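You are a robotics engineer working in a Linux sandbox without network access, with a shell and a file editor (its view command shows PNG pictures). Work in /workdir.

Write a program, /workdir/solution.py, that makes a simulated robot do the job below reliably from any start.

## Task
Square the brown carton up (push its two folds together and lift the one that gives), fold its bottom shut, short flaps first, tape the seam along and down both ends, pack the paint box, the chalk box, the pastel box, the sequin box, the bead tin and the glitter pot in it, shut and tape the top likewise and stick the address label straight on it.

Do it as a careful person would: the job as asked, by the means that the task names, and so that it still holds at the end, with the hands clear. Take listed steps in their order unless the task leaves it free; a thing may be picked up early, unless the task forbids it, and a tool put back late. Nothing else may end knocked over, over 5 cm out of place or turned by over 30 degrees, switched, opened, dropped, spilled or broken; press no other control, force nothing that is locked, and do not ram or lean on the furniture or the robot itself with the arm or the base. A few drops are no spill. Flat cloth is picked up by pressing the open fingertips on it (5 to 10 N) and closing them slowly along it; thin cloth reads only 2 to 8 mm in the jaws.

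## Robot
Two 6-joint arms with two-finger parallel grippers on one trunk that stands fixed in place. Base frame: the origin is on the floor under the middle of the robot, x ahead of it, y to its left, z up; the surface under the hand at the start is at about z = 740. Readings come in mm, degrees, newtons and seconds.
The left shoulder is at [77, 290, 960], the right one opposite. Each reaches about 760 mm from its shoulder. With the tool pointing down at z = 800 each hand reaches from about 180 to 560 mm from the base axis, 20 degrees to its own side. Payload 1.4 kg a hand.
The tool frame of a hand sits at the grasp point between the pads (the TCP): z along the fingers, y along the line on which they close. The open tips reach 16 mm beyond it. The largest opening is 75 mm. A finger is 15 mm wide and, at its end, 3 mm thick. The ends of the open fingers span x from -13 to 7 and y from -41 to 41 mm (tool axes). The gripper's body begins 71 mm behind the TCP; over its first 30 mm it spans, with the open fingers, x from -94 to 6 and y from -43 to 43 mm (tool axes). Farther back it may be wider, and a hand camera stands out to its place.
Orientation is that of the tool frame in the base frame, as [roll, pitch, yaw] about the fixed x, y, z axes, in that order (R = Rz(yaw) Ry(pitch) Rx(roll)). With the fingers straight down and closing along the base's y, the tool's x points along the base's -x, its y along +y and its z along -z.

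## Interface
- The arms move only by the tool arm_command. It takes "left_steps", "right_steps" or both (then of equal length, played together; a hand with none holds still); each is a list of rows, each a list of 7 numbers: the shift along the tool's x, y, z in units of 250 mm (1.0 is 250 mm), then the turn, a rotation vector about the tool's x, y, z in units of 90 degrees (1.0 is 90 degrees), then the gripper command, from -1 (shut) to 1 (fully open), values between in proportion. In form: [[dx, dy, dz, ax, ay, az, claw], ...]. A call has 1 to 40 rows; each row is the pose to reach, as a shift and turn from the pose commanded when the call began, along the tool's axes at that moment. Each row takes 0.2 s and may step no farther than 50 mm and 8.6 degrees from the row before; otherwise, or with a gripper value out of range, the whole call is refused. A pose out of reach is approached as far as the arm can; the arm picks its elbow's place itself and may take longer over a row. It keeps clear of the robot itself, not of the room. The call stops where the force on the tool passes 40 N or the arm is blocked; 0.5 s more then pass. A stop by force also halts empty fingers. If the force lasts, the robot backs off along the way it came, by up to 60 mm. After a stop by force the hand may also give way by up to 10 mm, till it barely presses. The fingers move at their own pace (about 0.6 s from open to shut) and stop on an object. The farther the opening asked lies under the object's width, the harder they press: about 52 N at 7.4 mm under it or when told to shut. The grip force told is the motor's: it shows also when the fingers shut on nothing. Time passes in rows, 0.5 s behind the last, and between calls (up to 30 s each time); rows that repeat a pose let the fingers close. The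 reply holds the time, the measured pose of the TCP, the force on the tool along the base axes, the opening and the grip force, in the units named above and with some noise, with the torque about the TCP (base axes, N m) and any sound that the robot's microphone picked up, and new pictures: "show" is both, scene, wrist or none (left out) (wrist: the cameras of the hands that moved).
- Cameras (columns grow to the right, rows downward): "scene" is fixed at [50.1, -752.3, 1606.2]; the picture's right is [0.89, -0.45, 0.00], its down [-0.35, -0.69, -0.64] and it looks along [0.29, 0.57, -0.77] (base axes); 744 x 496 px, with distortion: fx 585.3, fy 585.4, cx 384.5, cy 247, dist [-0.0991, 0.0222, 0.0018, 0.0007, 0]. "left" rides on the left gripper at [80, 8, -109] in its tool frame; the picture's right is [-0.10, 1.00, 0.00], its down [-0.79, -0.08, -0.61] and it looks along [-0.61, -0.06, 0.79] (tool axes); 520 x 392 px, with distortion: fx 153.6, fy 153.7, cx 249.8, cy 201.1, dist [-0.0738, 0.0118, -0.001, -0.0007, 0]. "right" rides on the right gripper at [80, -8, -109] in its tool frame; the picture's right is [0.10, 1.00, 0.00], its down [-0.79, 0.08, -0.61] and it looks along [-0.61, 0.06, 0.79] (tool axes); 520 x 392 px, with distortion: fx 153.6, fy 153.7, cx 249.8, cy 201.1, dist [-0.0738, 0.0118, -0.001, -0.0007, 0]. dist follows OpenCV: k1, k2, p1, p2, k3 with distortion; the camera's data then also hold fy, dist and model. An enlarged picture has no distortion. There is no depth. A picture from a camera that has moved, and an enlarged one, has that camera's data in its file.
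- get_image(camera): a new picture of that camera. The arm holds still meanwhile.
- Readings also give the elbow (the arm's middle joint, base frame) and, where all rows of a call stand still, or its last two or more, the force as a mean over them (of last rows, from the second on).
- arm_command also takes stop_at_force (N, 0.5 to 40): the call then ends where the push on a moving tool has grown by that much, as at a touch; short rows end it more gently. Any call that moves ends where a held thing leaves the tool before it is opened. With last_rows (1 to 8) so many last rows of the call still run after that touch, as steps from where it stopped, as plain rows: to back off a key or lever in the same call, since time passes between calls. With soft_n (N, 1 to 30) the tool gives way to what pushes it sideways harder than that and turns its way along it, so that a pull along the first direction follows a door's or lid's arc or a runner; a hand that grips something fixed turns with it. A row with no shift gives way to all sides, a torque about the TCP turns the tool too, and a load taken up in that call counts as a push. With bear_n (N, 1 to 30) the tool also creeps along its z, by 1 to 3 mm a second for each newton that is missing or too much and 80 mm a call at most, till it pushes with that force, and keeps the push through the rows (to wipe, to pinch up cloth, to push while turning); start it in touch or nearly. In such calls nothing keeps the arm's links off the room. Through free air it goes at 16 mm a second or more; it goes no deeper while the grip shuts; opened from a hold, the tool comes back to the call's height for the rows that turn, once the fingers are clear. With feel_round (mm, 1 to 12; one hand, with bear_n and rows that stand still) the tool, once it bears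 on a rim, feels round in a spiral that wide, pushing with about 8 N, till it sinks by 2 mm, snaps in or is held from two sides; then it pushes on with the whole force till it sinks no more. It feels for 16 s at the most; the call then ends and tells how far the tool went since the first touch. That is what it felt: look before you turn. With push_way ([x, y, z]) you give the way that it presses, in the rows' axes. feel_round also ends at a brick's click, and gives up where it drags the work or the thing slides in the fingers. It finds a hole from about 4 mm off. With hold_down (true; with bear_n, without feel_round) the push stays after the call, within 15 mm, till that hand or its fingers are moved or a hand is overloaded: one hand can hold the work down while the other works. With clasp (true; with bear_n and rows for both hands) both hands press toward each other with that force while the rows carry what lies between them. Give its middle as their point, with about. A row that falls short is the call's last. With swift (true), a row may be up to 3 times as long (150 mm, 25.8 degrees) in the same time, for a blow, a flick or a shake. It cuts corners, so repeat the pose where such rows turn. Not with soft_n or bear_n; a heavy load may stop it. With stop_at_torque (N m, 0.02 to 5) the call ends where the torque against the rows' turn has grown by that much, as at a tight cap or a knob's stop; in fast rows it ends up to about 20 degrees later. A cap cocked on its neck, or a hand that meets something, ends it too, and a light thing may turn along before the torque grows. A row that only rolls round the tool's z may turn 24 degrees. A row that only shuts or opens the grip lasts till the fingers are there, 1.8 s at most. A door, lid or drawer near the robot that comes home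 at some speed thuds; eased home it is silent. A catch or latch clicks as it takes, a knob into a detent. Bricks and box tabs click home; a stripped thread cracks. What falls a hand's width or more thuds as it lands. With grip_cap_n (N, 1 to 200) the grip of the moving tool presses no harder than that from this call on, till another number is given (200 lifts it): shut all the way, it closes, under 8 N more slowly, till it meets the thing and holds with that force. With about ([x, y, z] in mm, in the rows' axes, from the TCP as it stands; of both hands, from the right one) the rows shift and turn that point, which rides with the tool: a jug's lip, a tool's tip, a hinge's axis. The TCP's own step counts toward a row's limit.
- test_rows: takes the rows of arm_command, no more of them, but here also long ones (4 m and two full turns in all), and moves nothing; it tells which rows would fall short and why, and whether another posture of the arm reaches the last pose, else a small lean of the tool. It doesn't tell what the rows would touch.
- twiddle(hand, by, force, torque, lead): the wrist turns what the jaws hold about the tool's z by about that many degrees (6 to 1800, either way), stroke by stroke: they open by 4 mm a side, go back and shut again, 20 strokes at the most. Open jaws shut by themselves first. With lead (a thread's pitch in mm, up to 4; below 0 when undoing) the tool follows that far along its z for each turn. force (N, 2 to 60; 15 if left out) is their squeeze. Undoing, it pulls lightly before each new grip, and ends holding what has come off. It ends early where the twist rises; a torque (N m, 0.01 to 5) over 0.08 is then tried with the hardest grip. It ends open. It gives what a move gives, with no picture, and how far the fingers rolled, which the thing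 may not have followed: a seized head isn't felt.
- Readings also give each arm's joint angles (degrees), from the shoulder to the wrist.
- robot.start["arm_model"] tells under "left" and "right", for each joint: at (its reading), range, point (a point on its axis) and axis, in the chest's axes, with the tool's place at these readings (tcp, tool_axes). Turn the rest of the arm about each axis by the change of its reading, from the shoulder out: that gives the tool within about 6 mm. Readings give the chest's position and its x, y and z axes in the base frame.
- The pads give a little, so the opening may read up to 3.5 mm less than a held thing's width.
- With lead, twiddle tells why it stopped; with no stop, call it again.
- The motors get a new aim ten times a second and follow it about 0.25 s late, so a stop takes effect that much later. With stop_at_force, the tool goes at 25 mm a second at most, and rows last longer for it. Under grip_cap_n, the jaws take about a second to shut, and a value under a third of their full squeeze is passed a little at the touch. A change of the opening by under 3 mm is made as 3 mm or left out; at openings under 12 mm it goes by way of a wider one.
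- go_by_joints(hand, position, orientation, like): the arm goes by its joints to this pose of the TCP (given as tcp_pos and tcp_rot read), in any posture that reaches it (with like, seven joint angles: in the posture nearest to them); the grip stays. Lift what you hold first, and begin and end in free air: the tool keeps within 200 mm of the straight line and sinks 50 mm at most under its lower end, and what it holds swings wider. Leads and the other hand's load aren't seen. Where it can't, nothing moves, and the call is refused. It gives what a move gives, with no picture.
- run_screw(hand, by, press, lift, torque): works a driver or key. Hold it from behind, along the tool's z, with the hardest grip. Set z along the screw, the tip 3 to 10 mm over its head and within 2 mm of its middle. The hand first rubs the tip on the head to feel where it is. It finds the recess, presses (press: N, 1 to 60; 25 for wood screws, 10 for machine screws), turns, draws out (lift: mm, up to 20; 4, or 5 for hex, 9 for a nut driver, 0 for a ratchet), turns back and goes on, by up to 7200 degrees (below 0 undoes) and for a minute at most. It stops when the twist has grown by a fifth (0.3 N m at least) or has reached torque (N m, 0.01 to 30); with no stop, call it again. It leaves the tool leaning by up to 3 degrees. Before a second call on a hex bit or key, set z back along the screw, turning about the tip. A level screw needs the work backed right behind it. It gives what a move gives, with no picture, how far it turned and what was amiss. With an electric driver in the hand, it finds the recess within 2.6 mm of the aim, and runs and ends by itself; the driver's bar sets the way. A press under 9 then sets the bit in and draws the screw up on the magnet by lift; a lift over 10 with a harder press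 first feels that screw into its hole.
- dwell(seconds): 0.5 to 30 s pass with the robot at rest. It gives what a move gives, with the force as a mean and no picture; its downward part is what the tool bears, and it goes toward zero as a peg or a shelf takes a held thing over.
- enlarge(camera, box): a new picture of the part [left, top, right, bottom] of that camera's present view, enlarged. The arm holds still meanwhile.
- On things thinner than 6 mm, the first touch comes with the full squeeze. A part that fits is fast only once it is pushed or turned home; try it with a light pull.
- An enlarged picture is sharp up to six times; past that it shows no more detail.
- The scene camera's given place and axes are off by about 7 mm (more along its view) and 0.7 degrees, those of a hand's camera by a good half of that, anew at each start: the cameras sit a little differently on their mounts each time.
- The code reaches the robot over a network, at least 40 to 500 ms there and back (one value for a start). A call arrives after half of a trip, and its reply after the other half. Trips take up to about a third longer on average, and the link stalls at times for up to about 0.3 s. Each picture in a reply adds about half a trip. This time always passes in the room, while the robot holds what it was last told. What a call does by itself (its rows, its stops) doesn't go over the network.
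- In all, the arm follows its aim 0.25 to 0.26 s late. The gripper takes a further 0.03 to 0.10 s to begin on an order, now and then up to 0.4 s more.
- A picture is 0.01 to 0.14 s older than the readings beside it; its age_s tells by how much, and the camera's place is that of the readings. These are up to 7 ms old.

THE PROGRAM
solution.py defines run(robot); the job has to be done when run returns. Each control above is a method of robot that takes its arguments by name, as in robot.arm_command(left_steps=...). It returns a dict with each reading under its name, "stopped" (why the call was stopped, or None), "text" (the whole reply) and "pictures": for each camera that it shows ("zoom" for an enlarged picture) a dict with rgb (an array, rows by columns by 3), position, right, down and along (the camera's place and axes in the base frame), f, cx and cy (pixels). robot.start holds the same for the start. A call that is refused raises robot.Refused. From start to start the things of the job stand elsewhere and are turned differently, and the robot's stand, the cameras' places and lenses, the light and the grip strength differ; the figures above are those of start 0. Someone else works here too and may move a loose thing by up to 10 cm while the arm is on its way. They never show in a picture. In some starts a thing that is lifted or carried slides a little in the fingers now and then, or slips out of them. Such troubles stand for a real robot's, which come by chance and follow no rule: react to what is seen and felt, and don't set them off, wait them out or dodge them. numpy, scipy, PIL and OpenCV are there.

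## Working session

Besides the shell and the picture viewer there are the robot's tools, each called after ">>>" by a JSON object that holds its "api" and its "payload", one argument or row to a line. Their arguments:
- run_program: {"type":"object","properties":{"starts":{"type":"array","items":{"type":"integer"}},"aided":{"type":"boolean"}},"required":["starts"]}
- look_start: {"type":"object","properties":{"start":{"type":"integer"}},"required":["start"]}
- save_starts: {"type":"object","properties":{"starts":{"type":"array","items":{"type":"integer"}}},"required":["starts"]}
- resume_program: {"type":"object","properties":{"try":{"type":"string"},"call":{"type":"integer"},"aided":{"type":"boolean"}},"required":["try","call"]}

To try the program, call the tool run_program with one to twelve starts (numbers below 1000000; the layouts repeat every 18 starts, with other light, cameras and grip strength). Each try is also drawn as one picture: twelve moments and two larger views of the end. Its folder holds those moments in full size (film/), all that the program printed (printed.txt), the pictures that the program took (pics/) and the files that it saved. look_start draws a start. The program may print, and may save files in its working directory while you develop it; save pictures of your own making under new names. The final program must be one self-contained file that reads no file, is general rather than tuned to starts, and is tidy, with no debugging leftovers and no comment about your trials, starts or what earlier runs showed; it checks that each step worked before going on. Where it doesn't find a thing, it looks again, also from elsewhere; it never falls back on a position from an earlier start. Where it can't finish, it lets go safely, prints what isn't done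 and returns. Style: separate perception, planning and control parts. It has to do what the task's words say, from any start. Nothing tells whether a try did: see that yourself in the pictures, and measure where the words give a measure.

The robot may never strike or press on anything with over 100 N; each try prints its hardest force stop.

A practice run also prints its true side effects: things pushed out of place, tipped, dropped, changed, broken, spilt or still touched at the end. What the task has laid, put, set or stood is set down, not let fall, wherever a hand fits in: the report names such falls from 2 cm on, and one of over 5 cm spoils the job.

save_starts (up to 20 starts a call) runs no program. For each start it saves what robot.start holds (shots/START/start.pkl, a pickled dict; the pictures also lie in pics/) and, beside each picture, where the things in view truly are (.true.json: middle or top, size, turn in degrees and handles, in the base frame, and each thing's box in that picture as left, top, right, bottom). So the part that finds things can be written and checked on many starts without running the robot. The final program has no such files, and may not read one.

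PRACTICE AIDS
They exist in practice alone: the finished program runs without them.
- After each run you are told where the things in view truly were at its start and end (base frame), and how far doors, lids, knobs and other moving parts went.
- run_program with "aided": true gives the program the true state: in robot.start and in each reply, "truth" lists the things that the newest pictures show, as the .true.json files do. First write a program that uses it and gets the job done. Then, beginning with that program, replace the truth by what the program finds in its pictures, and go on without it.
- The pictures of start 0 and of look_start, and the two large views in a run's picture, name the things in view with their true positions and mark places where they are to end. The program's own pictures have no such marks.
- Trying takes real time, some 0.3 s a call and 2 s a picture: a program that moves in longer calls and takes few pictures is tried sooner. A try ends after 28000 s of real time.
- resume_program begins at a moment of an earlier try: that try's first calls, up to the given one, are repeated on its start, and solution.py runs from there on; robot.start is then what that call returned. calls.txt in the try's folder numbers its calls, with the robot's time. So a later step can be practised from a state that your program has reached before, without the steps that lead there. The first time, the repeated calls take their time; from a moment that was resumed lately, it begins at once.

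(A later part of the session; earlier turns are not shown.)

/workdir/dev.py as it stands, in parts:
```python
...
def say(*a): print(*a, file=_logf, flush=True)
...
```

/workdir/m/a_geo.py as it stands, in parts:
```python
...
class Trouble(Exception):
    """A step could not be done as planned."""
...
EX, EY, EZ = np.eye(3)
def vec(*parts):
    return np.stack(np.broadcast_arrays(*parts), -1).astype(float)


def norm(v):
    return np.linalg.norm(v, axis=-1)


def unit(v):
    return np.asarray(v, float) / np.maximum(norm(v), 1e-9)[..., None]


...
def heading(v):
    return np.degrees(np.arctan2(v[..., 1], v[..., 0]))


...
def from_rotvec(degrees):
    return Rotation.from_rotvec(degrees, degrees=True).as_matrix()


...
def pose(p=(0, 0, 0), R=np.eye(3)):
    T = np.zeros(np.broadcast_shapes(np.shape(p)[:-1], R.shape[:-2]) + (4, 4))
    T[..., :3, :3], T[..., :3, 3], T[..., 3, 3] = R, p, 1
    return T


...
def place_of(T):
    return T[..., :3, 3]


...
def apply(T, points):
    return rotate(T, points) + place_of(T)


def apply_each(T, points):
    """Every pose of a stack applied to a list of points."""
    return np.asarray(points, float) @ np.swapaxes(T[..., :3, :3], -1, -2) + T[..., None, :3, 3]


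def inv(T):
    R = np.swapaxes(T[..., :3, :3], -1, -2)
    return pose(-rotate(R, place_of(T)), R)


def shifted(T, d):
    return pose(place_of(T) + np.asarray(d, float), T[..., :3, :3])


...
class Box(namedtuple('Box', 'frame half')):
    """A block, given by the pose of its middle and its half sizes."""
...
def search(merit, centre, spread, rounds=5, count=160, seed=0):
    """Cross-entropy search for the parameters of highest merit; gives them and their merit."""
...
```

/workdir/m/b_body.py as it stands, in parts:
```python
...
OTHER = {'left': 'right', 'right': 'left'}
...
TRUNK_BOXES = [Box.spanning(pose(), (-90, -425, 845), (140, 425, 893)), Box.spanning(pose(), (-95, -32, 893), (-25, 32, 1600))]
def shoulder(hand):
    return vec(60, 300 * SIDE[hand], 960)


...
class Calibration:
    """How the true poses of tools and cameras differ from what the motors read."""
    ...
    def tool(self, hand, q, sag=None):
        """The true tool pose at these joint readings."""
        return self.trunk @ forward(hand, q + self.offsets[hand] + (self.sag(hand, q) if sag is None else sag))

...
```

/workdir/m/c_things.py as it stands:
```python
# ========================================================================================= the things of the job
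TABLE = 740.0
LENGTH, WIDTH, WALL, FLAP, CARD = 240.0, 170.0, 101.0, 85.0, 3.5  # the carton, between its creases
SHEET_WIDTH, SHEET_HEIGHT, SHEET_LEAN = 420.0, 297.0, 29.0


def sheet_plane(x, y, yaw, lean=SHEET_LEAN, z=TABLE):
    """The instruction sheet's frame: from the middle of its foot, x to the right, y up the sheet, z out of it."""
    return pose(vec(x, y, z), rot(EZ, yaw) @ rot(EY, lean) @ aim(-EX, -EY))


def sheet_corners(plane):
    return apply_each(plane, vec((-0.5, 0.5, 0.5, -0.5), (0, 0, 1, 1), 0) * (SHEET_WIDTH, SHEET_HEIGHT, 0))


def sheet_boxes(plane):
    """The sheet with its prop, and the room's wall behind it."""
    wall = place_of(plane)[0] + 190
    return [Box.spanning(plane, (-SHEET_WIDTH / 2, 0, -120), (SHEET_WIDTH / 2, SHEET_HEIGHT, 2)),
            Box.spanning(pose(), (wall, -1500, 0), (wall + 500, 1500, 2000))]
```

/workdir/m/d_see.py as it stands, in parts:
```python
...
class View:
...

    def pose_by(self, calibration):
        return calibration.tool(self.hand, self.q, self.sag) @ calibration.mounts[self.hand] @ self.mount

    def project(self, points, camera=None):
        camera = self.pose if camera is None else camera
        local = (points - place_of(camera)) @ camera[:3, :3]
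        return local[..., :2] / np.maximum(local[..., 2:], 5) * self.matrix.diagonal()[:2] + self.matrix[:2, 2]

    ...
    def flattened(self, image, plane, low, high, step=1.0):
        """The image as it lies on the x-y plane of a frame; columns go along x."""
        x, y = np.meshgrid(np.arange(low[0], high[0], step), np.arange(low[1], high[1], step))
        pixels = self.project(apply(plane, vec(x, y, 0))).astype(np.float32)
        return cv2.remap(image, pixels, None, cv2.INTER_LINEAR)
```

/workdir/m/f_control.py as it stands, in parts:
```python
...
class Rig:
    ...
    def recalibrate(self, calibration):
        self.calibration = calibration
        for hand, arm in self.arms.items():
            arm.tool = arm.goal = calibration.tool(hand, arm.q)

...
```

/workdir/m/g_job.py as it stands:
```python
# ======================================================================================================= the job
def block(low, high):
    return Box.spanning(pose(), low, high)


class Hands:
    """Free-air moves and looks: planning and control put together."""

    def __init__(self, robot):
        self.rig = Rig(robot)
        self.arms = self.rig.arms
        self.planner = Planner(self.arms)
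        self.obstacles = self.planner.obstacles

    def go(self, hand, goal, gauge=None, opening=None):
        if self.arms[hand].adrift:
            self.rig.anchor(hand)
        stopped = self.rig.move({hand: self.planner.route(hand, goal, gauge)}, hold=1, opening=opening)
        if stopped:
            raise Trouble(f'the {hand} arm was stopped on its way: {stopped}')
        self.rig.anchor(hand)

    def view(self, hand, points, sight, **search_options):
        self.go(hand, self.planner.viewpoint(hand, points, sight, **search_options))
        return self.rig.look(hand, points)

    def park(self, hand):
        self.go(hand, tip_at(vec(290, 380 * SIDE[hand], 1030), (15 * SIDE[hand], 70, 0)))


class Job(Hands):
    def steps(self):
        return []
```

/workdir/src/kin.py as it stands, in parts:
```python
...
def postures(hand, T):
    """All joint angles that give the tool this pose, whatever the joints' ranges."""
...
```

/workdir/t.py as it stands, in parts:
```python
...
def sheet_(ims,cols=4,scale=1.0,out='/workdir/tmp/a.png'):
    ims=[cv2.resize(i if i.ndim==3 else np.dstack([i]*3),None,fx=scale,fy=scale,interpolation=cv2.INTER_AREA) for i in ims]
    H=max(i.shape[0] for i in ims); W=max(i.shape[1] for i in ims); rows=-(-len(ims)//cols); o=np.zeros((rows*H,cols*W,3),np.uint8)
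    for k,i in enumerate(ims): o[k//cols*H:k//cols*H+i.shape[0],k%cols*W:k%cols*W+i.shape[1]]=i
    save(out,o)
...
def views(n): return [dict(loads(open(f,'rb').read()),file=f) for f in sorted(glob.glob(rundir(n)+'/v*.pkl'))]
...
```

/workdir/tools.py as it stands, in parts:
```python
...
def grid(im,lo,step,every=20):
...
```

View /workdir/tmp/a.png

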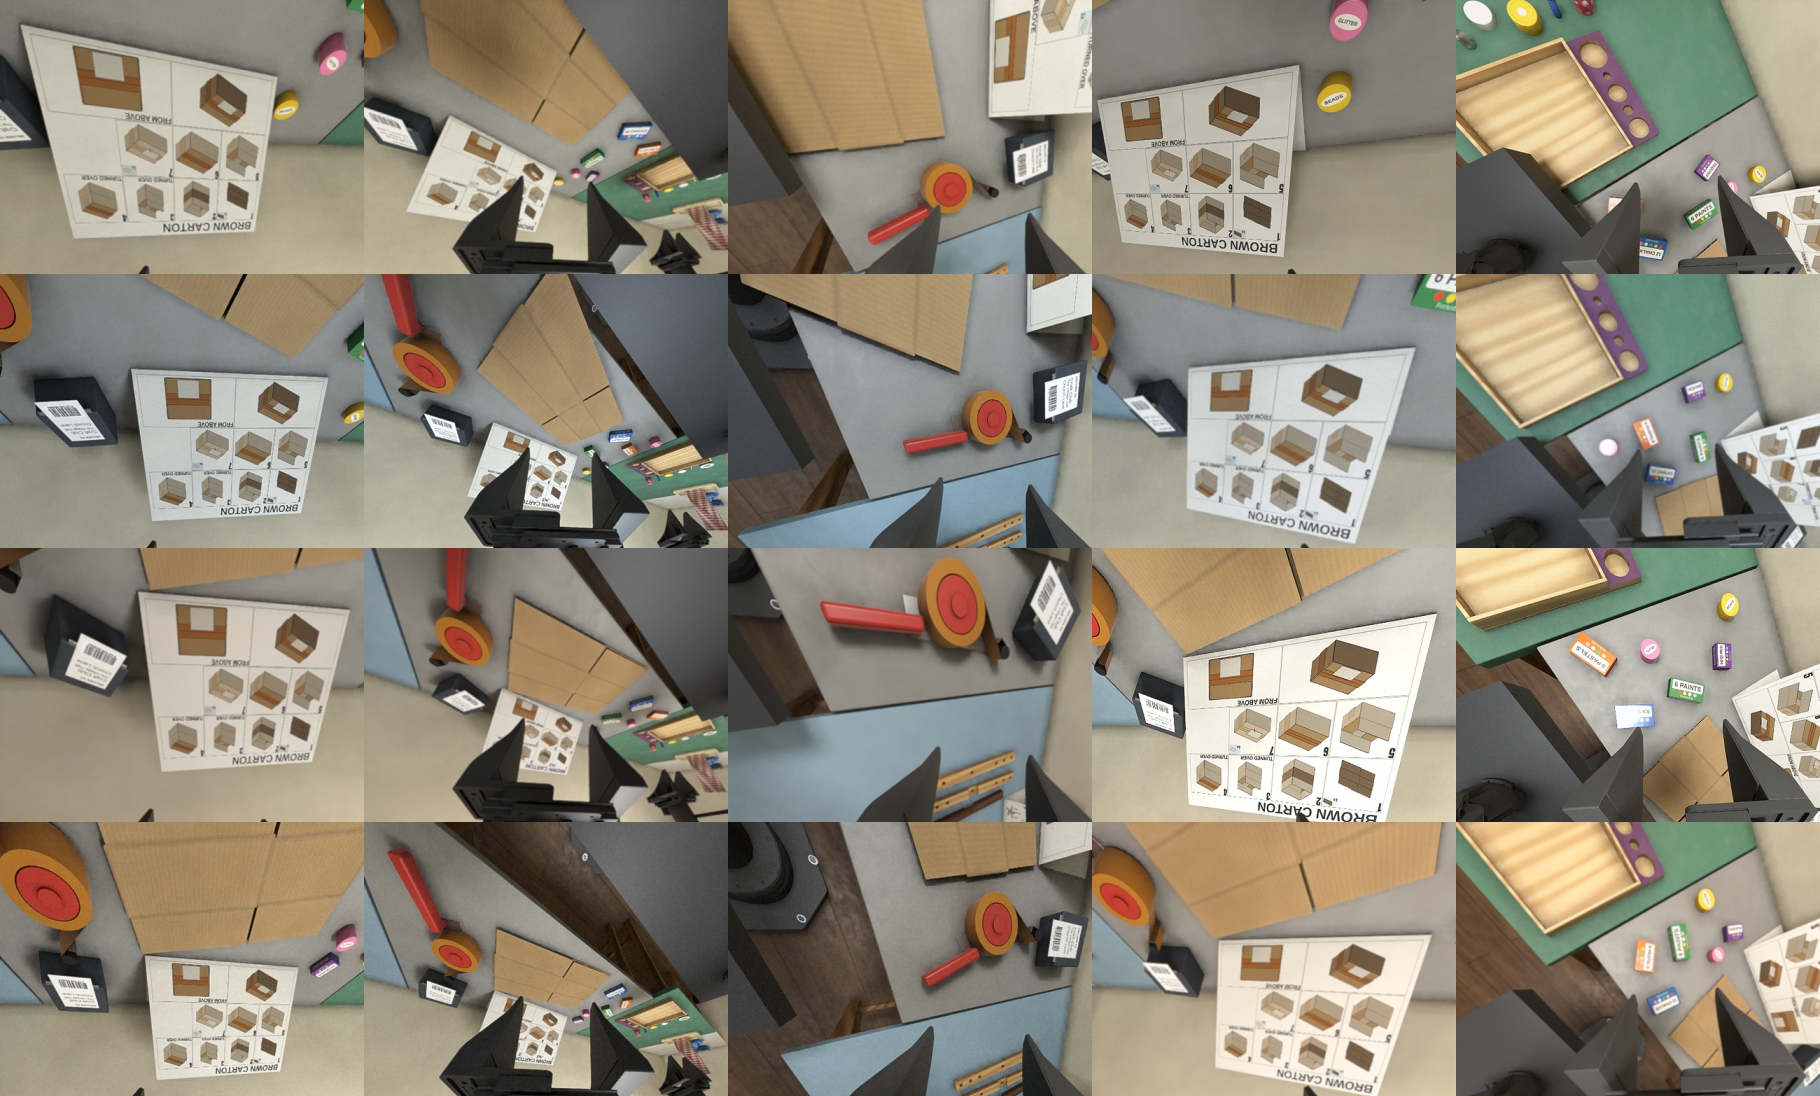

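```bash
cd /workdir && python3 - <<'E'
s=open('m/d_see.py').read()
s=s.rstrip('\n')+'''

    def paint(self, canvas, solids, value, scale=1.0):
        """Fills the outlines of convex solids, each given by its corners."""
        for corners in solids:
            fill(canvas, self.fixed_point(corners, scale), value)
        return canvas

    def fixed_point(self, points, scale):
        return np.clip(((self.project(points) + 0.5) * scale - 0.5) * 16, -1e5, 1e5).round().astype(np.int32)

    def in_sight(self, hiders=()):
        """1 where neither the robot nor one of these solids stands in the picture, else 0."""
        plate = TRUNK_BOXES[0]
        edge = np.linspace(-1, 1, 9)[:, None] * plate.half[1] * EY
        slabs = [Box(shifted(plate.frame, d), plate.half * (1, 1 / 8, 1) + 6).corners() for d in edge]
        balls = [centre + radius * BALL for centres, radii in self.screens for centre, radius in zip(centres, radii + 2)]
        ahead = [solid for solid in slabs + balls + list(hiders) if (apply_each(inv(self.pose), solid)[:, 2] > 5).all()]
        return self.paint(np.ones(self.rgb.shape[:2], np.float32), ahead, 0)


BALL = unit(np.array([p for p in itertools.product((-1, 0, 1), repeat=3) if any(p)], float))


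def fill(canvas, pixels, value):
    cv2.fillConvexPoly(canvas, cv2.convexHull(pixels), value, shift=4)


def blurred(image, sigma):
    return cv2.GaussianBlur(image, (0, 0), sigma)


class Evidence:
    """A picture's say on where a thing is: above 0 in pixels that look like it, below in those that do not."""

    def __init__(self, view, image, hiders=(), scale=0.5):
        self.view, self.scale = view, scale
        self.image = cv2.resize(image.astype(np.float32) * view.in_sight(hiders), None, fx=scale, fy=scale, interpolation=cv2.INTER_AREA)

    def sums(self, solids, image=None):
        """The evidence within each of a stack of shapes; a shape is a list of convex solids."""
        image = (self.image if image is None else image).ravel()
        pixels = [self.view.fixed_point(corners, self.scale) for corners in solids]
        canvas, sums = np.zeros_like(self.image), []
        for shape in zip(*pixels):
            canvas.fill(0)
            for outline in shape:
                fill(canvas, outline, 1)
            sums.append(canvas.ravel() @ image)
        return np.array(sums) / self.scale ** 2


def fit(evidences, shape, centre, spread, pull=0.0, rounds=8, count=96):
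    """The parameters whose shape(parameters) covers the most evidence; `pull` holds them near `centre`."""
    centre, spread = np.asarray(centre, float), np.asarray(spread, float)

    def merit(tried):
        solids = shape(tried)
        return sum(e.sums(solids) for e in evidences) - pull * (((tried - centre) / spread) ** 2).sum(-1)

    return search(merit, centre, spread, rounds, count)


# ---------------------------------------------------------------------------------- the sheet and the calibration
def brighter_than_around(view, sigma):
    """Stands out at the rim of white paper, whatever is printed on it."""
    paper = cv2.morphologyEx(blurred(view.rgb[..., 2].astype(np.float32), 0.8), cv2.MORPH_CLOSE, np.ones((31, 31) if sigma > 4 else (5, 5)))
    light = np.log(paper + 20)
    return np.clip((light - blurred(light, sigma)) / 0.06, -1, 1)


def find_sheet(view):
    """The sheet's frame as this view has it, and the share of its outline that was seen."""
    def plane(p):
        turn = from_rotvec(p[..., 3:])
        return sheet_plane(p[..., 0], p[..., 1], 0) @ pose((0, 150, 0)) @ pose(p[..., 2:3] * EY, turn) @ pose((0, -150, 0))

    def shape(p):
        return [sheet_corners(plane(p))]

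    places = np.array([(x, y, 0, 0, 0, 0) for x in range(440, 800, 20) for y in range(-320, 200, 20)], float)
    best = places[np.argmax(Evidence(view, brighter_than_around(view, 25), scale=0.25).sums(shape(places)))]
    for sigma, scale, spread in ((14, 0.5, (15, 15, 15, 3, 4, 2)), (6, 0.5, (5, 4, 4, 1.5, 1.5, 0.7)), (2.5, 1, (1.5, 1, 1, 0.5, 0.5, 0.2))):
        evidence = Evidence(view, brighter_than_around(view, sigma), scale=scale)
        best, _ = fit([evidence], shape, best, spread, rounds=12)
    corners = view.project(sheet_corners(plane(best)))
    rim = np.concatenate([np.linspace(corners[k - 1], corners[k], 20) for k in range(4)])
    inward = 2.5 * unit(corners.mean(0) - rim)
    inner, outer = (cv2.remap(evidence.image, (rim + d)[None].astype(np.float32), None, cv2.INTER_LINEAR) for d in (inward, -inward))
    return plane(best), float(np.mean(inner - outer > 0.5))


'''
open('m/d_see.py','w').write(s)
E
cat >> t.py <<'E'
def draw(v,solids,im=None,col=(0,255,255)):
    im=np.ascontiguousarray(v.rgb.copy() if im is None else im)
    for c in solids: cv2.polylines(im,[cv2.convexHull(v.fixed_point(np.reshape(c,(-1,3)),1))],True,col,1,cv2.LINE_AA,4)
    return im
def grey(e): return np.dstack([np.clip(e*127+128,0,255).astype(np.uint8)]*3)
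E
cat > tmp/p1.py <<'E'
from t import *
ims=[]
for s in range(9):
    V=views((47,s)); o=[]
    for k in (0,3):
        v=V[k]['view']; t0=time.time(); P,q=find_sheet(v)
        o+=[P[:3,3].round(),'yaw %.1f lean %.1f roll %.1f q %.2f'%(heading(-P[:3,2]),np.degrees(np.arcsin(P[2,2])),np.degrees(np.arcsin(P[2,0])),q)]
        ims.append(draw(v,[sheet_corners(P)]))
    print(s,*o,'%.1fs'%(time.time()-t0))
sheet_(ims,6,0.6)
E
./py tmp/p1.py
```

```text
0 [ 530. -168.  735.] yaw -6.5 lean 33.1 roll 3.1 q 0.94 [ 561. -184.  778.] yaw -6.5 lean 27.8 roll 5.1 q 0.40 0.3s
1 [ 604. -138.  765.] yaw -0.8 lean 27.8 roll 0.9 q 0.97 [ 580. -172.  777.] yaw -0.6 lean 29.4 roll 2.6 q 0.99 0.3s
2 [589. -34. 734.] yaw 3.6 lean 31.6 roll 1.1 q 0.95 [601. -24. 744.] yaw 4.0 lean 29.6 roll -2.6 q 1.00 0.3s
3 [624.  59. 753.] yaw 5.7 lean 29.0 roll -0.9 q 0.95 [608.  22. 741.] yaw 1.0 lean 31.2 roll -0.0 q 1.00 0.3s
4 [ 649. -163.  755.] yaw 0.7 lean 28.9 roll -0.8 q 0.97 [ 644. -175.  760.] yaw 2.4 lean 28.9 roll 0.5 q 1.00 0.3s
5 [531. -35. 701.] yaw 5.5 lean 32.9 roll -0.3 q 0.55 [588.  -3. 768.] yaw -2.1 lean 25.6 roll 4.9 q 0.72 0.3s
6 [588.  98. 757.] yaw 0.9 lean 30.3 roll -0.8 q 0.91 [598.  90. 745.] yaw 0.2 lean 30.6 roll -1.6 q 0.74 0.5s
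7 [ 586. -173.  748.] yaw 5.3 lean 31.2 roll -0.8 q 0.50 [ 686. -102.  725.] yaw -2.5 lean 31.0 roll -0.4 q 0.95 0.3s
8 [696. -15. 740.] yaw -4.4 lean 30.0 roll 2.6 q 0.99 [681.  20. 733.] yaw -0.6 lean 31.0 roll -0.4 q 1.00 0.3s
```

View /workdir/tmp/a.png

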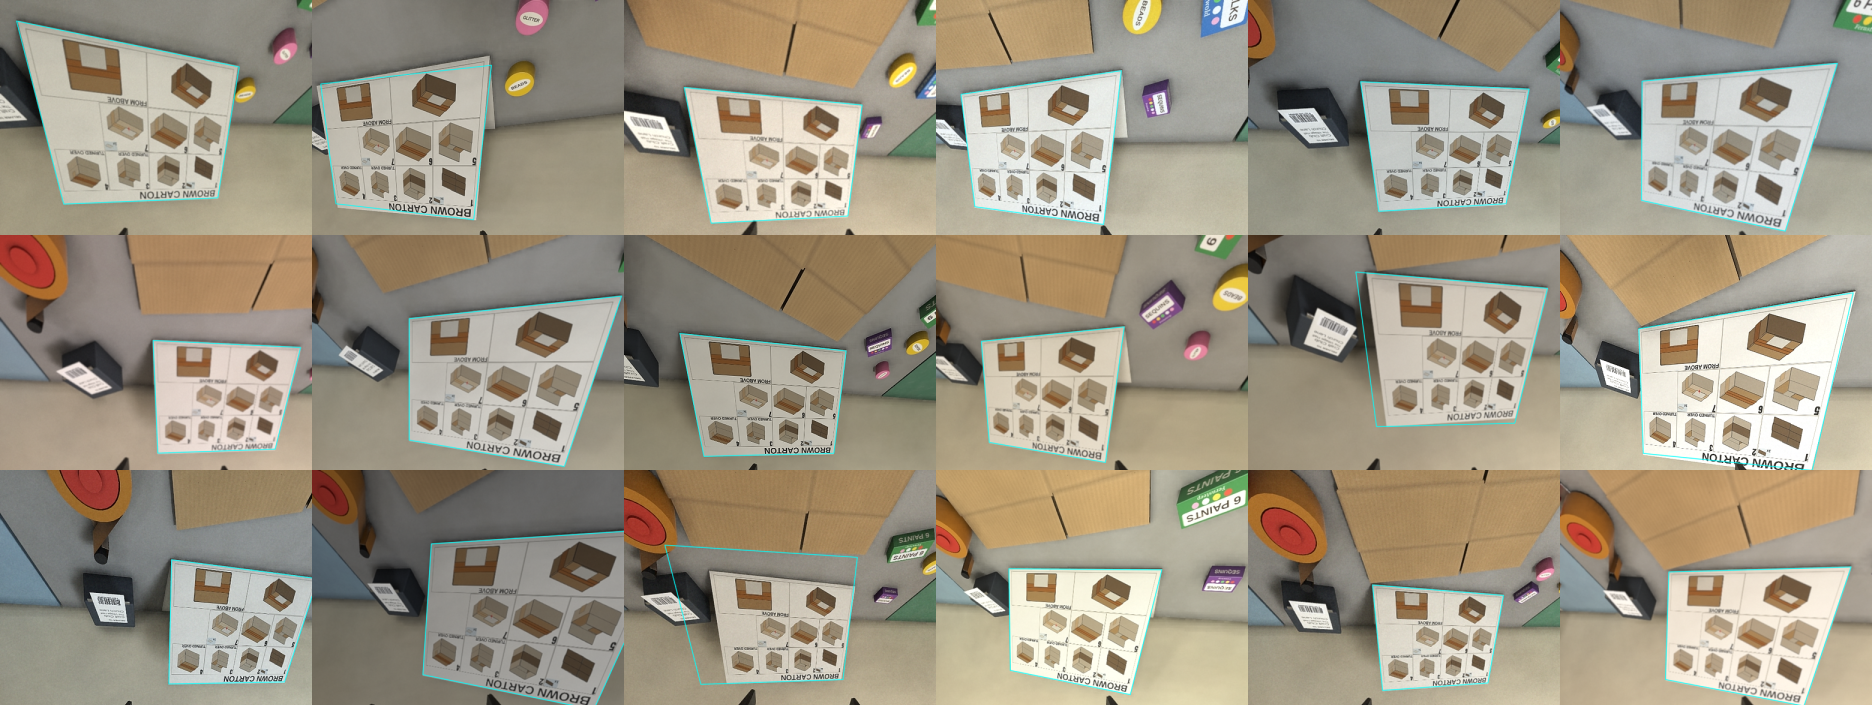

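```bash
cd /workdir && sed -i 's/420.0, 297.0, 29.0/420.0, 297.0, 30.0/' m/c_things.py && python3 - <<'E'
s=open('m/d_see.py').read()
s=s[:s.index('def find_sheet(view):')]
s=s.replace('''# ---------------------------------------------------------------------------------- the sheet and the calibration
''','''def likeliest(tried, merits, apart, most):
    """The best of the tried parameters, no two of them with their first two closer than `apart`."""
    chosen = []
    for candidate in tried[np.argsort(-merits)]:
        if all(norm(candidate[:2] - other[:2]) >= apart for other in chosen):
            chosen.append(candidate)
            if len(chosen) == most:
                break
    return chosen


# ---------------------------------------------------------------------------------- the sheet and the calibration
''')
s+='''def find_sheet(view):
    """The sheet's frame as this view has it, and the share of its outline that was seen."""
    levels = [(Evidence(view, brighter_than_around(view, sigma), scale=scale), spread) for sigma, scale, spread in (
        (14, 0.25, (15, 15, 12, 3, 4, 2.5)), (6, 0.5, (6, 5, 5, 2, 2, 1)), (2.5, 1, (1.5, 1, 1, 0.5, 0.5, 0.2)))]

    def plane(p):
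        middle = pose(SHEET_HEIGHT / 2 * EY)
        return sheet_plane(p[..., 0], p[..., 1], 0) @ middle @ pose(p[..., 2:3] * EY, from_rotvec(p[..., 3:])) @ inv(middle)

    def shape(p):
        return [sheet_corners(plane(p))]

    def refined(p):
        for evidence, spread in levels:
            p, _ = fit([evidence], shape, p, spread, rounds=11)
        corners = view.project(sheet_corners(plane(p)))
        rim = np.concatenate([np.linspace(corners[k - 1], corners[k], 20) for k in range(4)])
        inward = 2.5 * unit(corners.mean(0) - rim)
        inner, outer = (cv2.remap(evidence.image, (rim + d)[None].astype(np.float32), None, cv2.INTER_LINEAR) for d in (inward, -inward))
        return plane(p), float(np.mean(inner - outer > 0.5))

    places = np.array([(x, y, up, 0, 0, 0) for x in range(440, 800, 25) for y in range(-320, 220, 20) for up in (-30, 0, 30)], float)
    found = []
    for place in likeliest(places, levels[0][0].sums(shape(places)), 35, 8):
        found.append(refined(place))
        if found[-1][1] > 0.9:
            break
    return max(found, key=lambda f: f[1])


class SheetPrint:
    """The print on the sheet, taken from one view, as a target that other views are measured against."""
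    PATCH, BORDER = 22, 70

    def __init__(self, view, plane):
        self.low = vec(-SHEET_WIDTH / 2, 0) - self.BORDER
        self.high = vec(SHEET_WIDTH / 2, SHEET_HEIGHT) + self.BORDER
        self.image, seen = self.flat(view, plane)
        inside = np.zeros(self.image.shape, np.uint8)
        inside[self.BORDER + self.PATCH:-self.BORDER - self.PATCH, self.BORDER + self.PATCH:-self.BORDER - self.PATCH] = 1
        self.spots = cv2.goodFeaturesToTrack(self.image, 70, 0.03, 24, mask=inside & seen, blockSize=25)[:, 0].astype(int)

    def flat(self, view, plane):
        grey = cv2.cvtColor(view.rgb, cv2.COLOR_RGB2GRAY).astype(np.float32)
        image, seen = (view.flattened(layer, plane, self.low, self.high) for layer in (grey, view.in_sight()))
        return blurred(image, 1.5), cv2.erode((seen > 0.99).astype(np.uint8), np.ones((2 * self.PATCH + 1,) * 2))

    def shifts(self, view, plane, reach):
        """For the spots that the view shows: their numbers, and their places on the plane."""
        (image, seen), r, found = self.flat(view, plane), self.PATCH, []
        for k, (x, y) in enumerate(self.spots):
            area = image[y - r - reach:y + r + reach + 1, x - r - reach:x + r + reach + 1]
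            match = cv2.matchTemplate(area, self.image[y - r:y + r + 1, x - r:x + r + 1], cv2.TM_CCOEFF_NORMED)
            _, best, _, (i, j) = cv2.minMaxLoc(match)
            if best > 0.85 and 0 < min(i, j) and max(i, j) < 2 * reach and seen[y + j - reach, x + i - reach]:
                found.append((k, x + i - reach + summit(match[j, i - 1:i + 2]), y + j - reach + summit(match[j - 1:j + 2, i])))
        found = np.reshape(found, (-1, 3))
        return found[:, 0].astype(int), vec(*(found[:, 1:] + self.low).T, 0)

    def sighting(self, view, plane):
        """Points of the sheet with the pixels at which the view shows them, or None."""
        for reach, tolerance in ((self.BORDER - 5, 5.0), (8, 1.5)):
            numbers, places = self.shifts(view, plane, reach)
            if len(numbers) < 10:
                return None
            points, pixels = vec(*(self.spots[numbers] + self.low).T, 0), view.project(apply(plane, places))
            _, agree = cv2.findHomography(points[:, :2], places[:, :2], cv2.RANSAC, tolerance)
            if agree is None or agree.sum() < 10:
                return None
            points, pixels = points[agree[:, 0] > 0], pixels[agree[:, 0] > 0]
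            moved = least_squares(lambda p: (view.project(apply(plane @ pose(p[:3], from_rotvec(p[3:])), points)) - pixels).ravel(), np.zeros(6)).x
            plane = plane @ pose(moved[:3], from_rotvec(moved[3:]))
        return view, points, pixels


def summit(three):
    """Where a parabola through three values peaks, from the middle one."""
    return 0.5 * (three[0] - three[2]) / min(three[0] - 2 * three[1] + three[2], -1e-9)


def calibrate(sightings, plane):
    """The robot's errors and the sheet's frame that explain all sightings best, and the error left, in pixels."""
    n = len(Calibration.SPREAD)
    spreads = np.r_[Calibration.SPREAD, SHEET_SPREAD, [0.7] * 8, np.tile(POSTURE_SPREAD, len(sightings))]
    start = vec(*place_of(plane)[:2], heading(-plane[:3, 2]), SHEET_LEAN, TABLE)

    def parts(x):
        values = x * spreads
        return Calibration(values[:n]), sheet_plane(*(start + values[n:n + 5])), values[n + 5:n + 13].reshape(4, 2), values[n + 13:].reshape(-1, 6)

    def misses(x):
        calibration, sheet, stretch, slips = parts(x)
        out = []
        for (view, points, pixels), slip in zip(sightings, slips):
            u, v = points[:, 0] / SHEET_WIDTH + 0.5, points[:, 1] / SHEET_HEIGHT
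            true = points + np.pad(vec((1 - u) * (1 - v), u * (1 - v), u * v, (1 - u) * v) @ stretch, ((0, 0), (0, 1)))
            out.append((view.project(apply(sheet, true), view.pose_by(calibration, slip)) - pixels).ravel())
        return np.concatenate(out)

    x = least_squares(lambda x: np.r_[misses(x) / 0.7, x], np.zeros(len(spreads)), diff_step=None, max_nfev=12).x
    return (*parts(x)[:2], float(np.sqrt(np.mean(misses(x) ** 2))), x * spreads)


SHEET_SPREAD = vec(60, 60, 10, 0.3, 0.5)  # x, y, yaw, lean, z
POSTURE_SPREAD = vec(0.06, 0.06, 0.06, 0.12, 0.12, 0.2)  # play of the joints from one view to the next


'''
s=s.replace('''    def pose_by(self, calibration):
        return calibration.tool(self.hand, self.q, self.sag)''','''    def pose_by(self, calibration, slip=0.0):
        return calibration.tool(self.hand, self.q, self.sag + slip)''')
open('m/d_see.py','w').write(s)
s=open('m/g_job.py').read()
s=s[:s.index('class Job(Hands)')]+'''def grid(xs, ys, zs):
    return np.array(list(itertools.product(xs, ys, zs)), float)


class Job(Hands):
    def steps(self):
        return [('calibrate', self.calibrate)]

    def look_for_sheet(self):
        region = np.vstack([grid((520, 700), (-420, -100, 300), (TABLE,)), grid((660, 840), (-420, -100, 300), (1000,))])
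        for hand, sight in (('right', (20, 30, 580, 0)), ('left', (-35, 30, 620, 0)), ('right', (30, 45, 520, 0)), ('left', (-25, 45, 560, 0))):
            self.park(OTHER[hand])
            plane, share = find_sheet(self.view(hand, region, sight))
            if share > 0.7:
                return hand, plane
        raise Trouble('the instruction sheet was not found')

    def calibrate(self):
        """Measures the arms' errors by looking at the instruction sheet from many postures."""
        self.obstacles['unknown'] = [block((140, -900, TABLE), (1200, 900, 850)), block((490, -900, TABLE), (1200, 900, 1030))]
        first, plane = self.look_for_sheet()
        self.obstacles['unknown'] = [self.obstacles['unknown'][0], *sheet_boxes(shifted(plane, -50 * EX))]
        sightings, target = [], None
        for hand in (first, OTHER[first]):
            self.park(OTHER[hand])
            facing = heading(place_of(plane) - shoulder(hand))
            for turn, pitch, distance, roll in ((0, 30, 480, 0), (-25, 25, 330, 75), (20, 55, 330, 80), (25, 20, 330, -70), (-20, 55, 330, -80), (0, 60, 300, 0), (0, 12, 330, 20)):
                points = sheet_corners(plane)
                points = points.mean(0) + (points - points.mean(0)) * (1.2 if target is None else 0.95)
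                view = self.view(hand, points, (facing * (0.6 if target is None else 1) + turn, pitch, distance, roll), spread=(12, 8, 40, 20))
                if target is None:
                    seen, share = find_sheet(view)
                    if share < 0.85:
                        continue
                    plane, target = seen, SheetPrint(view, seen)
                sightings.append(target.sighting(view, plane))
        self.sightings = sightings
        calibration, self.sheet, error, _ = calibrate([s for s in sightings if s], plane)
        self.rig.recalibrate(calibration)
        self.obstacles['unknown'].pop(1)
        self.obstacles['sheet'] = sheet_boxes(self.sheet)

'''
open('m/g_job.py','w').write(s)
E
./py tmp/p1.py | cut -c1-150
cat > exp/s2.py <<'E'
def experiment(job):
    say([s and len(s[1]) for s in job.sightings]); say(job.rig.calibration.values)
    del job.obstacles['unknown'][1:]
    job.view('left',grid((170,450,760),(60,300,550),(740,)),(0,65,450,90))
    T=job.rig.robot.truth
    for n in ('paint box','chalk box','pastel box','sequin box','bead tin','glitter pot'):
        if n in T:
            c=vec(*T[n]['centre']); job.view('left',c+BALL*90,(heading(c-shoulder('left')),70,260,0))
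    job.park('left')
    job.view('right',grid((150,370,600),(-400,-100,230),(740,)),(35,75,480,0))
    job.view('right',grid((160,450,780),(-650,-450,-230),(740,)),(-20,65,450,90))
    for n,r in (('red tape gun',200),('address label',110)):
        c=vec(*T[n]['centre']); job.view('right',c+BALL*r,(heading(c-shoulder('right')),65,r+150,0))
    job.park('right')
E
./mk exp/s2.py
```

```text
0 [ 534. -168.  731.] yaw -6.7 lean 31.4 roll 3.4 q 1.00 [ 541. -182.  792.] yaw -4.6 lean 31.1 roll 5.6 q 0.99 1.3s
1 [ 605. -138.  765.] yaw -0.6 lean 27.7 roll 0.8 q 0.99 [ 579. -171.  778.] yaw -0.6 lean 29.5 roll 2.6 q 0.99 0.4s
2 [589. -34. 733.] yaw 3.5 lean 31.1 roll 1.2 q 0.95 [601. -24. 744.] yaw 3.9 lean 29.2 roll -2.6 q 1.00 0.3s
3 [623.  59. 754.] yaw 5.7 lean 29.1 roll -0.9 q 0.99 [608.  22. 741.] yaw 1.2 lean 31.4 roll -0.1 q 1.00 0.4s
4 [ 650. -164.  755.] yaw 1.1 lean 28.7 roll -0.9 q 0.97 [ 647. -176.  757.] yaw 1.8 lean 28.1 roll 1.0 q 0.94 0.2s
5 [536. -14. 694.] yaw -0.4 lean 35.7 roll 3.5 q 1.00 [579.  -3. 779.] yaw 1.3 lean 26.9 roll 2.8 q 0.91 1.1s
6 [589.  98. 756.] yaw 1.1 lean 29.8 roll -0.9 q 0.91 [598.  90. 745.] yaw 0.5 lean 30.4 roll -1.7 q 0.74 2.4s
7 [ 688. -106.  722.] yaw -3.4 lean 32.2 roll 1.5 q 0.97 [ 685. -102.  726.] yaw -2.2 lean 31.9 roll -0.6 q 0.95 0.3s
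8 [697. -14. 739.] yaw -4.0 lean 29.8 roll 2.4 q 0.97 [682.  20. 732.] yaw -0.9 lean 30.8 roll -0.3 q 0.99 0.4s
20:04:53
```

```bash
cd /workdir && python3 - <<'E'
s=open('m/g_job.py').read()
s=s[:s.index('    def look_for_sheet(self):')]+'''    def look_for_sheet(self, hand, guess):
        """A view of the whole sheet from this hand, and the sheet's frame in it. `guess` is a frame, or None."""
        region = np.vstack([grid((520, 700), (-420, -100, 300), (TABLE,)), grid((660, 840), (-420, -100, 300), (1000,))])
        for pitch in (30, 36, 24, 45, 30):
            points = region if guess is None else spread_out(sheet_corners(guess), 1.3)
            view = self.view(hand, points, (0.6 * heading(points.mean(0) - shoulder(hand)), pitch, 560 if guess is None else 480, 0), spread=(12, 6, 40, 15))
            plane, share = find_sheet(view)
            if share > 0.88 and guess is not None:
                return view, plane
            guess = plane if share > 0.65 else None
        raise Trouble('the instruction sheet was not found')

    def calibrate(self):
        """Measures the arms' errors by looking at the instruction sheet from many postures."""
        low_things = block((140, -900, TABLE), (1200, 900, 850))
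        self.obstacles['unknown'] = [low_things, block((490, -900, TABLE), (1200, 900, 1030))]
        sightings, target, plane = [], None, None
        for hand in ('right', 'left'):
            self.park(OTHER[hand])
            view, plane = self.look_for_sheet(hand, plane)
            self.obstacles['unknown'] = [low_things, *sheet_boxes(shifted(plane, -50 * EX))]
            target = target or SheetPrint(view, plane)
            sightings.append(target.sighting(view, plane))
            facing = heading(place_of(plane) - shoulder(hand))
            for turn, pitch, distance, roll in ((-25, 25, 330, 75), (20, 55, 330, 80), (0, 60, 300, 0), (-20, 55, 330, -80), (25, 20, 330, -70), (0, 12, 330, 20)):
                view = self.view(hand, sheet_corners(plane), (facing + turn, pitch, distance, roll), spread=(12, 8, 40, 20))
                sightings.append(target.sighting(view, plane))
        self.sightings = sightings
        calibration, self.sheet, error, _ = calibrate([s for s in sightings if s], plane)
        self.rig.recalibrate(calibration)
        self.obstacles['unknown'] = [low_things]
        self.obstacles['sheet'] = sheet_boxes(self.sheet)

'''
s=s.replace('''class Job(Hands):''','''def spread_out(points, factor):
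    return points.mean(0) + (points - points.mean(0)) * factor


class Job(Hands):''')
open('m/g_job.py','w').write(s)
E
./mk exp/s2.py
```

```text
20:05:08
```

>>> {"api": "run_program", "payload": {
  "starts": [0,4,5,7],
  "aided": true
}}

```text
start 0: the program ran to its end; ended at 128 s after 62 calls; force stops 0; side effects: none; picture: runs/048_start0/film.png
truly, at the start (base frame, mm): brown carton middle [262.0, -102.0, 742.0], turned -89.0 degrees; paint box middle [388.0, 121.0, 754.0], turned -3.0 degrees; brown carton inside top [218.0, -103.0, 828.0], turned -89.0 degrees; chalk box middle [224.0, 132.0, 751.0], turned 129.0 degrees; pastel box middle [233.0, 252.0, 750.0], turned 140.0 degrees; sequin box middle [472.0, 220.0, 752.0], turned -160.0 degrees; bead tin middle [609.0, 114.0, 752.0], turned 107.0 degrees; glitter pot middle [499.0, 135.0, 756.0], turned 63.0 degrees; address label middle [602.0, -460.0, 815.0], turned -83.0 degrees; brown carton left top flap middle [351.0, -65.0, 749.0], turned to 0.0 degrees (shut 90.0, open 0.0); brown carton left wall middle [261.0, -67.0, 749.0], turned to 2.0 degrees (shut 90.0, open 0.0); brown carton front top flap middle [356.0, -100.0, 742.0], turned to 0.0 degrees (shut 90.0, open 0.0); brown carton left bottom flap middle [171.0, -69.0, 749.0], turned to 0.0 degrees (shut 90.0, open 0.0); brown carton front bottom flap middle [168.0, -105.0, 742.0], turned to 0.0 degrees (shut 90.0, open 0.0); brown carton back top flap middle [360.0, -270.0, 752.0], turned to 0.0 degrees (shut 90.0, open 0.0); brown carton back wall middle [266.0, -272.0, 752.0], turned to 178.0 degrees (shut 90.0, open 0.0)
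truly, at the end (base frame, mm): brown carton middle [262.0, -102.0, 742.0], turned -89.0 degrees; paint box middle [388.0, 121.0, 754.0], turned -3.0 degrees; brown carton inside top [218.0, -103.0, 828.0], turned -89.0 degrees; chalk box middle [224.0, 132.0, 751.0], turned 129.0 degrees; pastel box middle [233.0, 252.0, 750.0], turned 140.0 degrees; sequin box middle [472.0, 220.0, 752.0], turned -160.0 degrees; bead tin middle [609.0, 114.0, 752.0], turned 107.0 degrees; glitter pot middle [499.0, 135.0, 756.0], turned 63.0 degrees; address label middle [602.0, -460.0, 815.0], turned -83.0 degrees; brown carton right wall middle [267.0, -307.0, 745.0], turned to 2.0 degrees (shut 90.0, open 0.0); red tape gun middle [350.0, -508.0, 769.0], turned 13.0 degrees; brown carton back wall middle [266.0, -272.0, 752.0], turned to 178.0 degrees (shut 90.0, open 0.0); wooden gift tray middle [250.0, 480.0, 755.0], turned -90.0 degrees; brown carton right top flap middle [357.0, -305.0, 745.0], turned to -0.0 degrees (shut 90.0, open 0.0); brown carton right bottom flap middle [177.0, -309.0, 745.0], turned to -0.0 degrees (shut 90.0, open 0.0); brown carton back top flap middle [360.0, -270.0, 752.0], turned to 0.0 degrees (shut 90.0, open 0.0)
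truly, parts that move: brown carton left top flap turns from 90 (shut) to 0 (open) degrees: 0 at the start, 0 to 0 on the way, 0 at the end; brown carton left wall turns from 90 (shut) to 0 (open) degrees: 2 at the start, 2 to 2 on the way, 2 at the end; brown carton front top flap turns from 90 (shut) to 0 (open) degrees: 0 at the start, 0 to 0 on the way, 0 at the end; brown carton left bottom flap turns from 90 (shut) to 0 (open) degrees: 0 at the start, 0 to 0 on the way, 0 at the end; brown carton front bottom flap turns from 90 (shut) to 0 (open) degrees: 0 at the start, 0 to 0 on the way, 0 at the end; brown carton back top flap turns from 90 (shut) to 0 (open) degrees: 0 at the start, 0 to 0 on the way, 0 at the end; brown carton back wall turns from 90 (shut) to 0 (open) degrees: 178 at the start, 178 to 178 on the way, 178 at the end; brown carton right top flap turns from 90 (shut) to 0 (open) degrees: -0 at the start, -0 to -0 on the way, -0 at the end

start 4: the program ran to its end; ended at 128 s after 60 calls; force stops 0; side effects: none; picture: runs/048_start4/film.png
truly, at the start (base frame, mm): brown carton middle [441.0, -61.0, 742.0], turned -110.0 degrees; paint box middle [465.0, 187.0, 754.0], turned 158.0 degrees; brown carton inside top [400.0, -45.0, 828.0], turned -110.0 degrees; chalk box middle [345.0, 187.0, 751.0], turned -102.0 degrees; pastel box middle [447.0, 299.0, 750.0], turned -51.0 degrees; sequin box middle [589.0, 113.0, 752.0], turned 129.0 degrees; bead tin middle [569.0, 216.0, 752.0], turned -116.0 degrees; glitter pot middle [677.0, 190.0, 756.0], turned 167.0 degrees; address label middle [681.0, -525.0, 815.0], turned -95.0 degrees; wooden gift tray middle [350.0, 480.0, 755.0], turned -90.0 degrees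; round tape measure middle [394.0, 658.0, 752.0], turned 90.0 degrees; brown carton back bottom flap middle [294.0, -187.0, 752.0], turned to 0.0 degrees (shut 90.0, open 0.0); ribbon roll middle [220.0, 658.0, 753.0], turned 90.0 degrees; needle case middle [451.0, 658.0, 763.0], turned 90.0 degrees; brown carton right bottom flap middle [285.0, -221.0, 745.0], turned to -0.0 degrees (shut 90.0, open 0.0); brown carton back wall middle [382.0, -220.0, 752.0], turned to 178.0 degrees (shut 90.0, open 0.0)
truly, at the end (base frame, mm): brown carton middle [441.0, -61.0, 742.0], turned -110.0 degrees; paint box middle [465.0, 187.0, 754.0], turned 158.0 degrees; brown carton inside top [400.0, -45.0, 828.0], turned -110.0 degrees; chalk box middle [345.0, 187.0, 751.0], turned -102.0 degrees; pastel box middle [447.0, 299.0, 750.0], turned -51.0 degrees; sequin box middle [589.0, 113.0, 752.0], turned 129.0 degrees; bead tin middle [569.0, 216.0, 752.0], turned -116.0 degrees; glitter pot middle [677.0, 190.0, 756.0], turned 167.0 degrees; address label middle [681.0, -525.0, 815.0], turned -95.0 degrees; wooden gift tray middle [350.0, 480.0, 755.0], turned -90.0 degrees; brown carton right wall middle [369.0, -253.0, 745.0], turned to 2.0 degrees (shut 90.0, open 0.0); red tape gun middle [446.0, -473.0, 769.0], turned 23.0 degrees; brown carton right bottom flap middle [285.0, -221.0, 745.0], turned to -0.0 degrees (shut 90.0, open 0.0); brown carton back wall middle [382.0, -220.0, 752.0], turned to 178.0 degrees (shut 90.0, open 0.0); brown carton back bottom flap middle [294.0, -187.0, 752.0], turned to 0.0 degrees (shut 90.0, open 0.0); brown carton right top flap middle [454.0, -284.0, 745.0], turned to -0.0 degrees (shut 90.0, open 0.0)
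truly, parts that move: brown carton back bottom flap turns from 90 (shut) to 0 (open) degrees: 0 at the start, 0 to 0 on the way, 0 at the end; brown carton right bottom flap turns from 90 (shut) to 0 (open) degrees: -0 at the start, -0 to -0 on the way, -0 at the end; brown carton back wall turns from 90 (shut) to 0 (open) degrees: 178 at the start, 178 to 178 on the way, 178 at the end; brown carton front bottom flap turns from 90 (shut) to 0 (open) degrees: 0 at the start, 0 to 0 on the way, 0 at the end; brown carton left bottom flap turns from 90 (shut) to 0 (open) degrees: 0 at the start, 0 to 0 on the way, 0 at the end; brown carton right wall turns from 90 (shut) to 0 (open) degrees: 2 at the start, 2 to 2 on the way, 2 at the end; brown carton left wall turns from 90 (shut) to 0 (open) degrees: 2 at the start, 2 to 2 on the way, 2 at the end; brown carton back top flap turns from 90 (shut) to 0 (open) degrees: 0 at the start, 0 to 0 on the way, 0 at the end

start 5: the program ran to its end; ended at 128 s after 62 calls; force stops 0; side effects: none; picture: runs/048_start5/film.png
truly, at the start (base frame, mm): brown carton middle [363.0, 83.0, 742.0], turned -77.0 degrees; paint box middle [436.0, 311.0, 754.0], turned -36.0 degrees; brown carton inside top [320.0, 72.0, 828.0], turned -77.0 degrees; chalk box middle [295.0, 313.0, 751.0], turned -25.0 degrees; pastel box middle [286.0, 460.0, 750.0], turned 119.0 degrees; sequin box middle [571.0, 346.0, 752.0], turned 66.0 degrees; bead tin middle [640.0, 448.0, 752.0], turned 24.0 degrees; glitter pot middle [396.0, 424.0, 756.0], turned 9.0 degrees; address label middle [650.0, -284.0, 815.0], turned -123.0 degrees; brown carton front bottom flap middle [272.0, 61.0, 742.0], turned to 0.0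 degrees (shut 90.0, open 0.0); brown carton left bottom flap middle [268.0, 96.0, 749.0], turned to 0.0 degrees (shut 90.0, open 0.0); brown carton left wall middle [355.0, 117.0, 749.0], turned to 2.0 degrees (shut 90.0, open 0.0); brown carton back bottom flap middle [311.0, -104.0, 752.0], turned to 0.0 degrees (shut 90.0, open 0.0); brown carton back wall middle [402.0, -83.0, 752.0], turned to 178.0 degrees (shut 90.0, open 0.0); brown carton right bottom flap middle [323.0, -138.0, 745.0], turned to -0.0 degrees (shut 90.0, open 0.0); brown carton right wall middle [410.0, -117.0, 745.0], turned to 2.0 degrees (shut 90.0, open 0.0)
truly, at the end (base frame, mm): brown carton middle [363.0, 83.0, 742.0], turned -77.0 degrees; paint box middle [436.0, 311.0, 754.0], turned -36.0 degrees; brown carton inside top [320.0, 72.0, 828.0], turned -77.0 degrees; chalk box middle [295.0, 313.0, 751.0], turned -25.0 degrees; pastel box middle [286.0, 460.0, 750.0], turned 119.0 degrees; sequin box middle [571.0, 346.0, 752.0], turned 66.0 degrees; bead tin middle [640.0, 448.0, 752.0], turned 24.0 degrees; glitter pot middle [396.0, 424.0, 756.0], turned 9.0 degrees; address label middle [650.0, -284.0, 815.0], turned -123.0 degrees; red tape gun middle [397.0, -307.0, 769.0], turned -2.0 degrees; brown carton left wall middle [355.0, 117.0, 749.0], turned to 2.0 degrees (shut 90.0, open 0.0); brown carton left top flap middle [443.0, 137.0, 749.0], turned to 0.0 degrees (shut 90.0, open 0.0); brown carton right bottom flap middle [323.0, -138.0, 745.0], turned to -0.0 degrees (shut 90.0, open 0.0); brown carton left bottom flap middle [268.0, 96.0, 749.0], turned to 0.0 degrees (shut 90.0, open 0.0); brown carton back bottom flap middle [311.0, -104.0, 752.0], turned to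 0.0 degrees (shut 90.0, open 0.0); brown carton front top flap middle [455.0, 104.0, 742.0], turned to 0.0 degrees (shut 90.0, open 0.0)
truly, parts that move: brown carton front bottom flap turns from 90 (shut) to 0 (open) degrees: 0 at the start, 0 to 0 on the way, 0 at the end; brown carton left bottom flap turns from 90 (shut) to 0 (open) degrees: 0 at the start, 0 to 0 on the way, 0 at the end; brown carton left wall turns from 90 (shut) to 0 (open) degrees: 2 at the start, 2 to 2 on the way, 2 at the end; brown carton back bottom flap turns from 90 (shut) to 0 (open) degrees: 0 at the start, 0 to 0 on the way, 0 at the end; brown carton back wall turns from 90 (shut) to 0 (open) degrees: 178 at the start, 178 to 178 on the way, 178 at the end; brown carton right bottom flap turns from 90 (shut) to 0 (open) degrees: -0 at the start, -0 to -0 on the way, -0 at the end; brown carton right wall turns from 90 (shut) to 0 (open) degrees: 2 at the start, 2 to 2 on the way, 2 at the end; brown carton left top flap turns from 90 (shut) to 0 (open) degrees: 0 at the start, 0 to 0 on the way, 0 at the end

start 7: the program ran to its end; ended at 120 s after 60 calls; force stops 0; side effects: none; picture: runs/048_start7/film.png
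truly, at the start (base frame, mm): brown carton middle [470.0, -42.0, 742.0], turned -87.0 degrees; paint box middle [556.0, 174.0, 754.0], turned -70.0 degrees; brown carton inside top [425.0, -45.0, 828.0], turned -87.0 degrees; chalk box middle [367.0, 170.0, 751.0], turned -1.0 degrees; pastel box middle [470.0, 276.0, 750.0], turned 9.0 degrees; sequin box middle [727.0, 240.0, 752.0], turned -93.0 degrees; bead tin middle [591.0, 287.0, 752.0], turned -29.0 degrees; glitter pot middle [358.0, 301.0, 756.0], turned -168.0 degrees; address label middle [749.0, -414.0, 815.0], turned -75.0 degrees; brown carton front bottom flap middle [376.0, -47.0, 742.0], turned to 0.0 degrees (shut 90.0, open 0.0); brown carton back bottom flap middle [385.0, -217.0, 752.0], turned to 0.0 degrees (shut 90.0, open 0.0); wooden gift tray middle [399.0, 530.0, 755.0], turned -90.0 degrees; brown carton left bottom flap middle [378.0, -12.0, 749.0], turned to 0.0 degrees (shut 90.0, open 0.0); ribbon roll middle [270.0, 708.0, 753.0], turned 90.0 degrees; brown carton right bottom flap middle [391.0, -252.0, 745.0], turned to -0.0 degrees (shut 90.0, open 0.0); brown carton back wall middle [479.0, -212.0, 752.0], turned to 178.0 degrees (shut 90.0, open 0.0)
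truly, at the end (base frame, mm): brown carton middle [470.0, -42.0, 742.0], turned -87.0 degrees; paint box middle [556.0, 174.0, 754.0], turned -70.0 degrees; brown carton inside top [425.0, -45.0, 828.0], turned -87.0 degrees; chalk box middle [367.0, 170.0, 751.0], turned -1.0 degrees; pastel box middle [470.0, 276.0, 750.0], turned 9.0 degrees; sequin box middle [727.0, 240.0, 752.0], turned -93.0 degrees; bead tin middle [591.0, 287.0, 752.0], turned -29.0 degrees; glitter pot middle [358.0, 301.0, 756.0], turned -168.0 degrees; address label middle [749.0, -414.0, 815.0], turned -75.0 degrees; brown carton right bottom flap middle [391.0, -252.0, 745.0], turned to -0.0 degrees (shut 90.0, open 0.0); brown carton back bottom flap middle [385.0, -217.0, 752.0], turned to 0.0 degrees (shut 90.0, open 0.0); wooden gift tray middle [399.0, 530.0, 755.0], turned -90.0 degrees; red tape gun middle [513.0, -397.0, 769.0], turned 9.0 degrees; brown carton right wall middle [481.0, -247.0, 745.0], turned to 2.0 degrees (shut 90.0, open 0.0); brown carton back wall middle [479.0, -212.0, 752.0], turned to 178.0 degrees (shut 90.0, open 0.0); ribbon roll middle [270.0, 708.0, 753.0], turned 90.0 degrees
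truly, parts that move: brown carton front bottom flap turns from 90 (shut) to 0 (open) degrees: 0 at the start, 0 to 0 on the way, 0 at the end; brown carton back bottom flap turns from 90 (shut) to 0 (open) degrees: 0 at the start, 0 to 0 on the way, 0 at the end; brown carton left bottom flap turns from 90 (shut) to 0 (open) degrees: 0 at the start, 0 to 0 on the way, 0 at the end; brown carton right bottom flap turns from 90 (shut) to 0 (open) degrees: -0 at the start, -0 to -0 on the way, -0 at the end; brown carton back wall turns from 90 (shut) to 0 (open) degrees: 178 at the start, 178 to 178 on the way, 178 at the end; brown carton left wall turns from 90 (shut) to 0 (open) degrees: 2 at the start, 2 to 2 on the way, 2 at the end; brown carton right wall turns from 90 (shut) to 0 (open) degrees: 2 at the start, 2 to 2 on the way, 2 at the end; brown carton back top flap turns from 90 (shut) to 0 (open) degrees: 0 at the start, 0 to 0 on the way, 0 at the end
```

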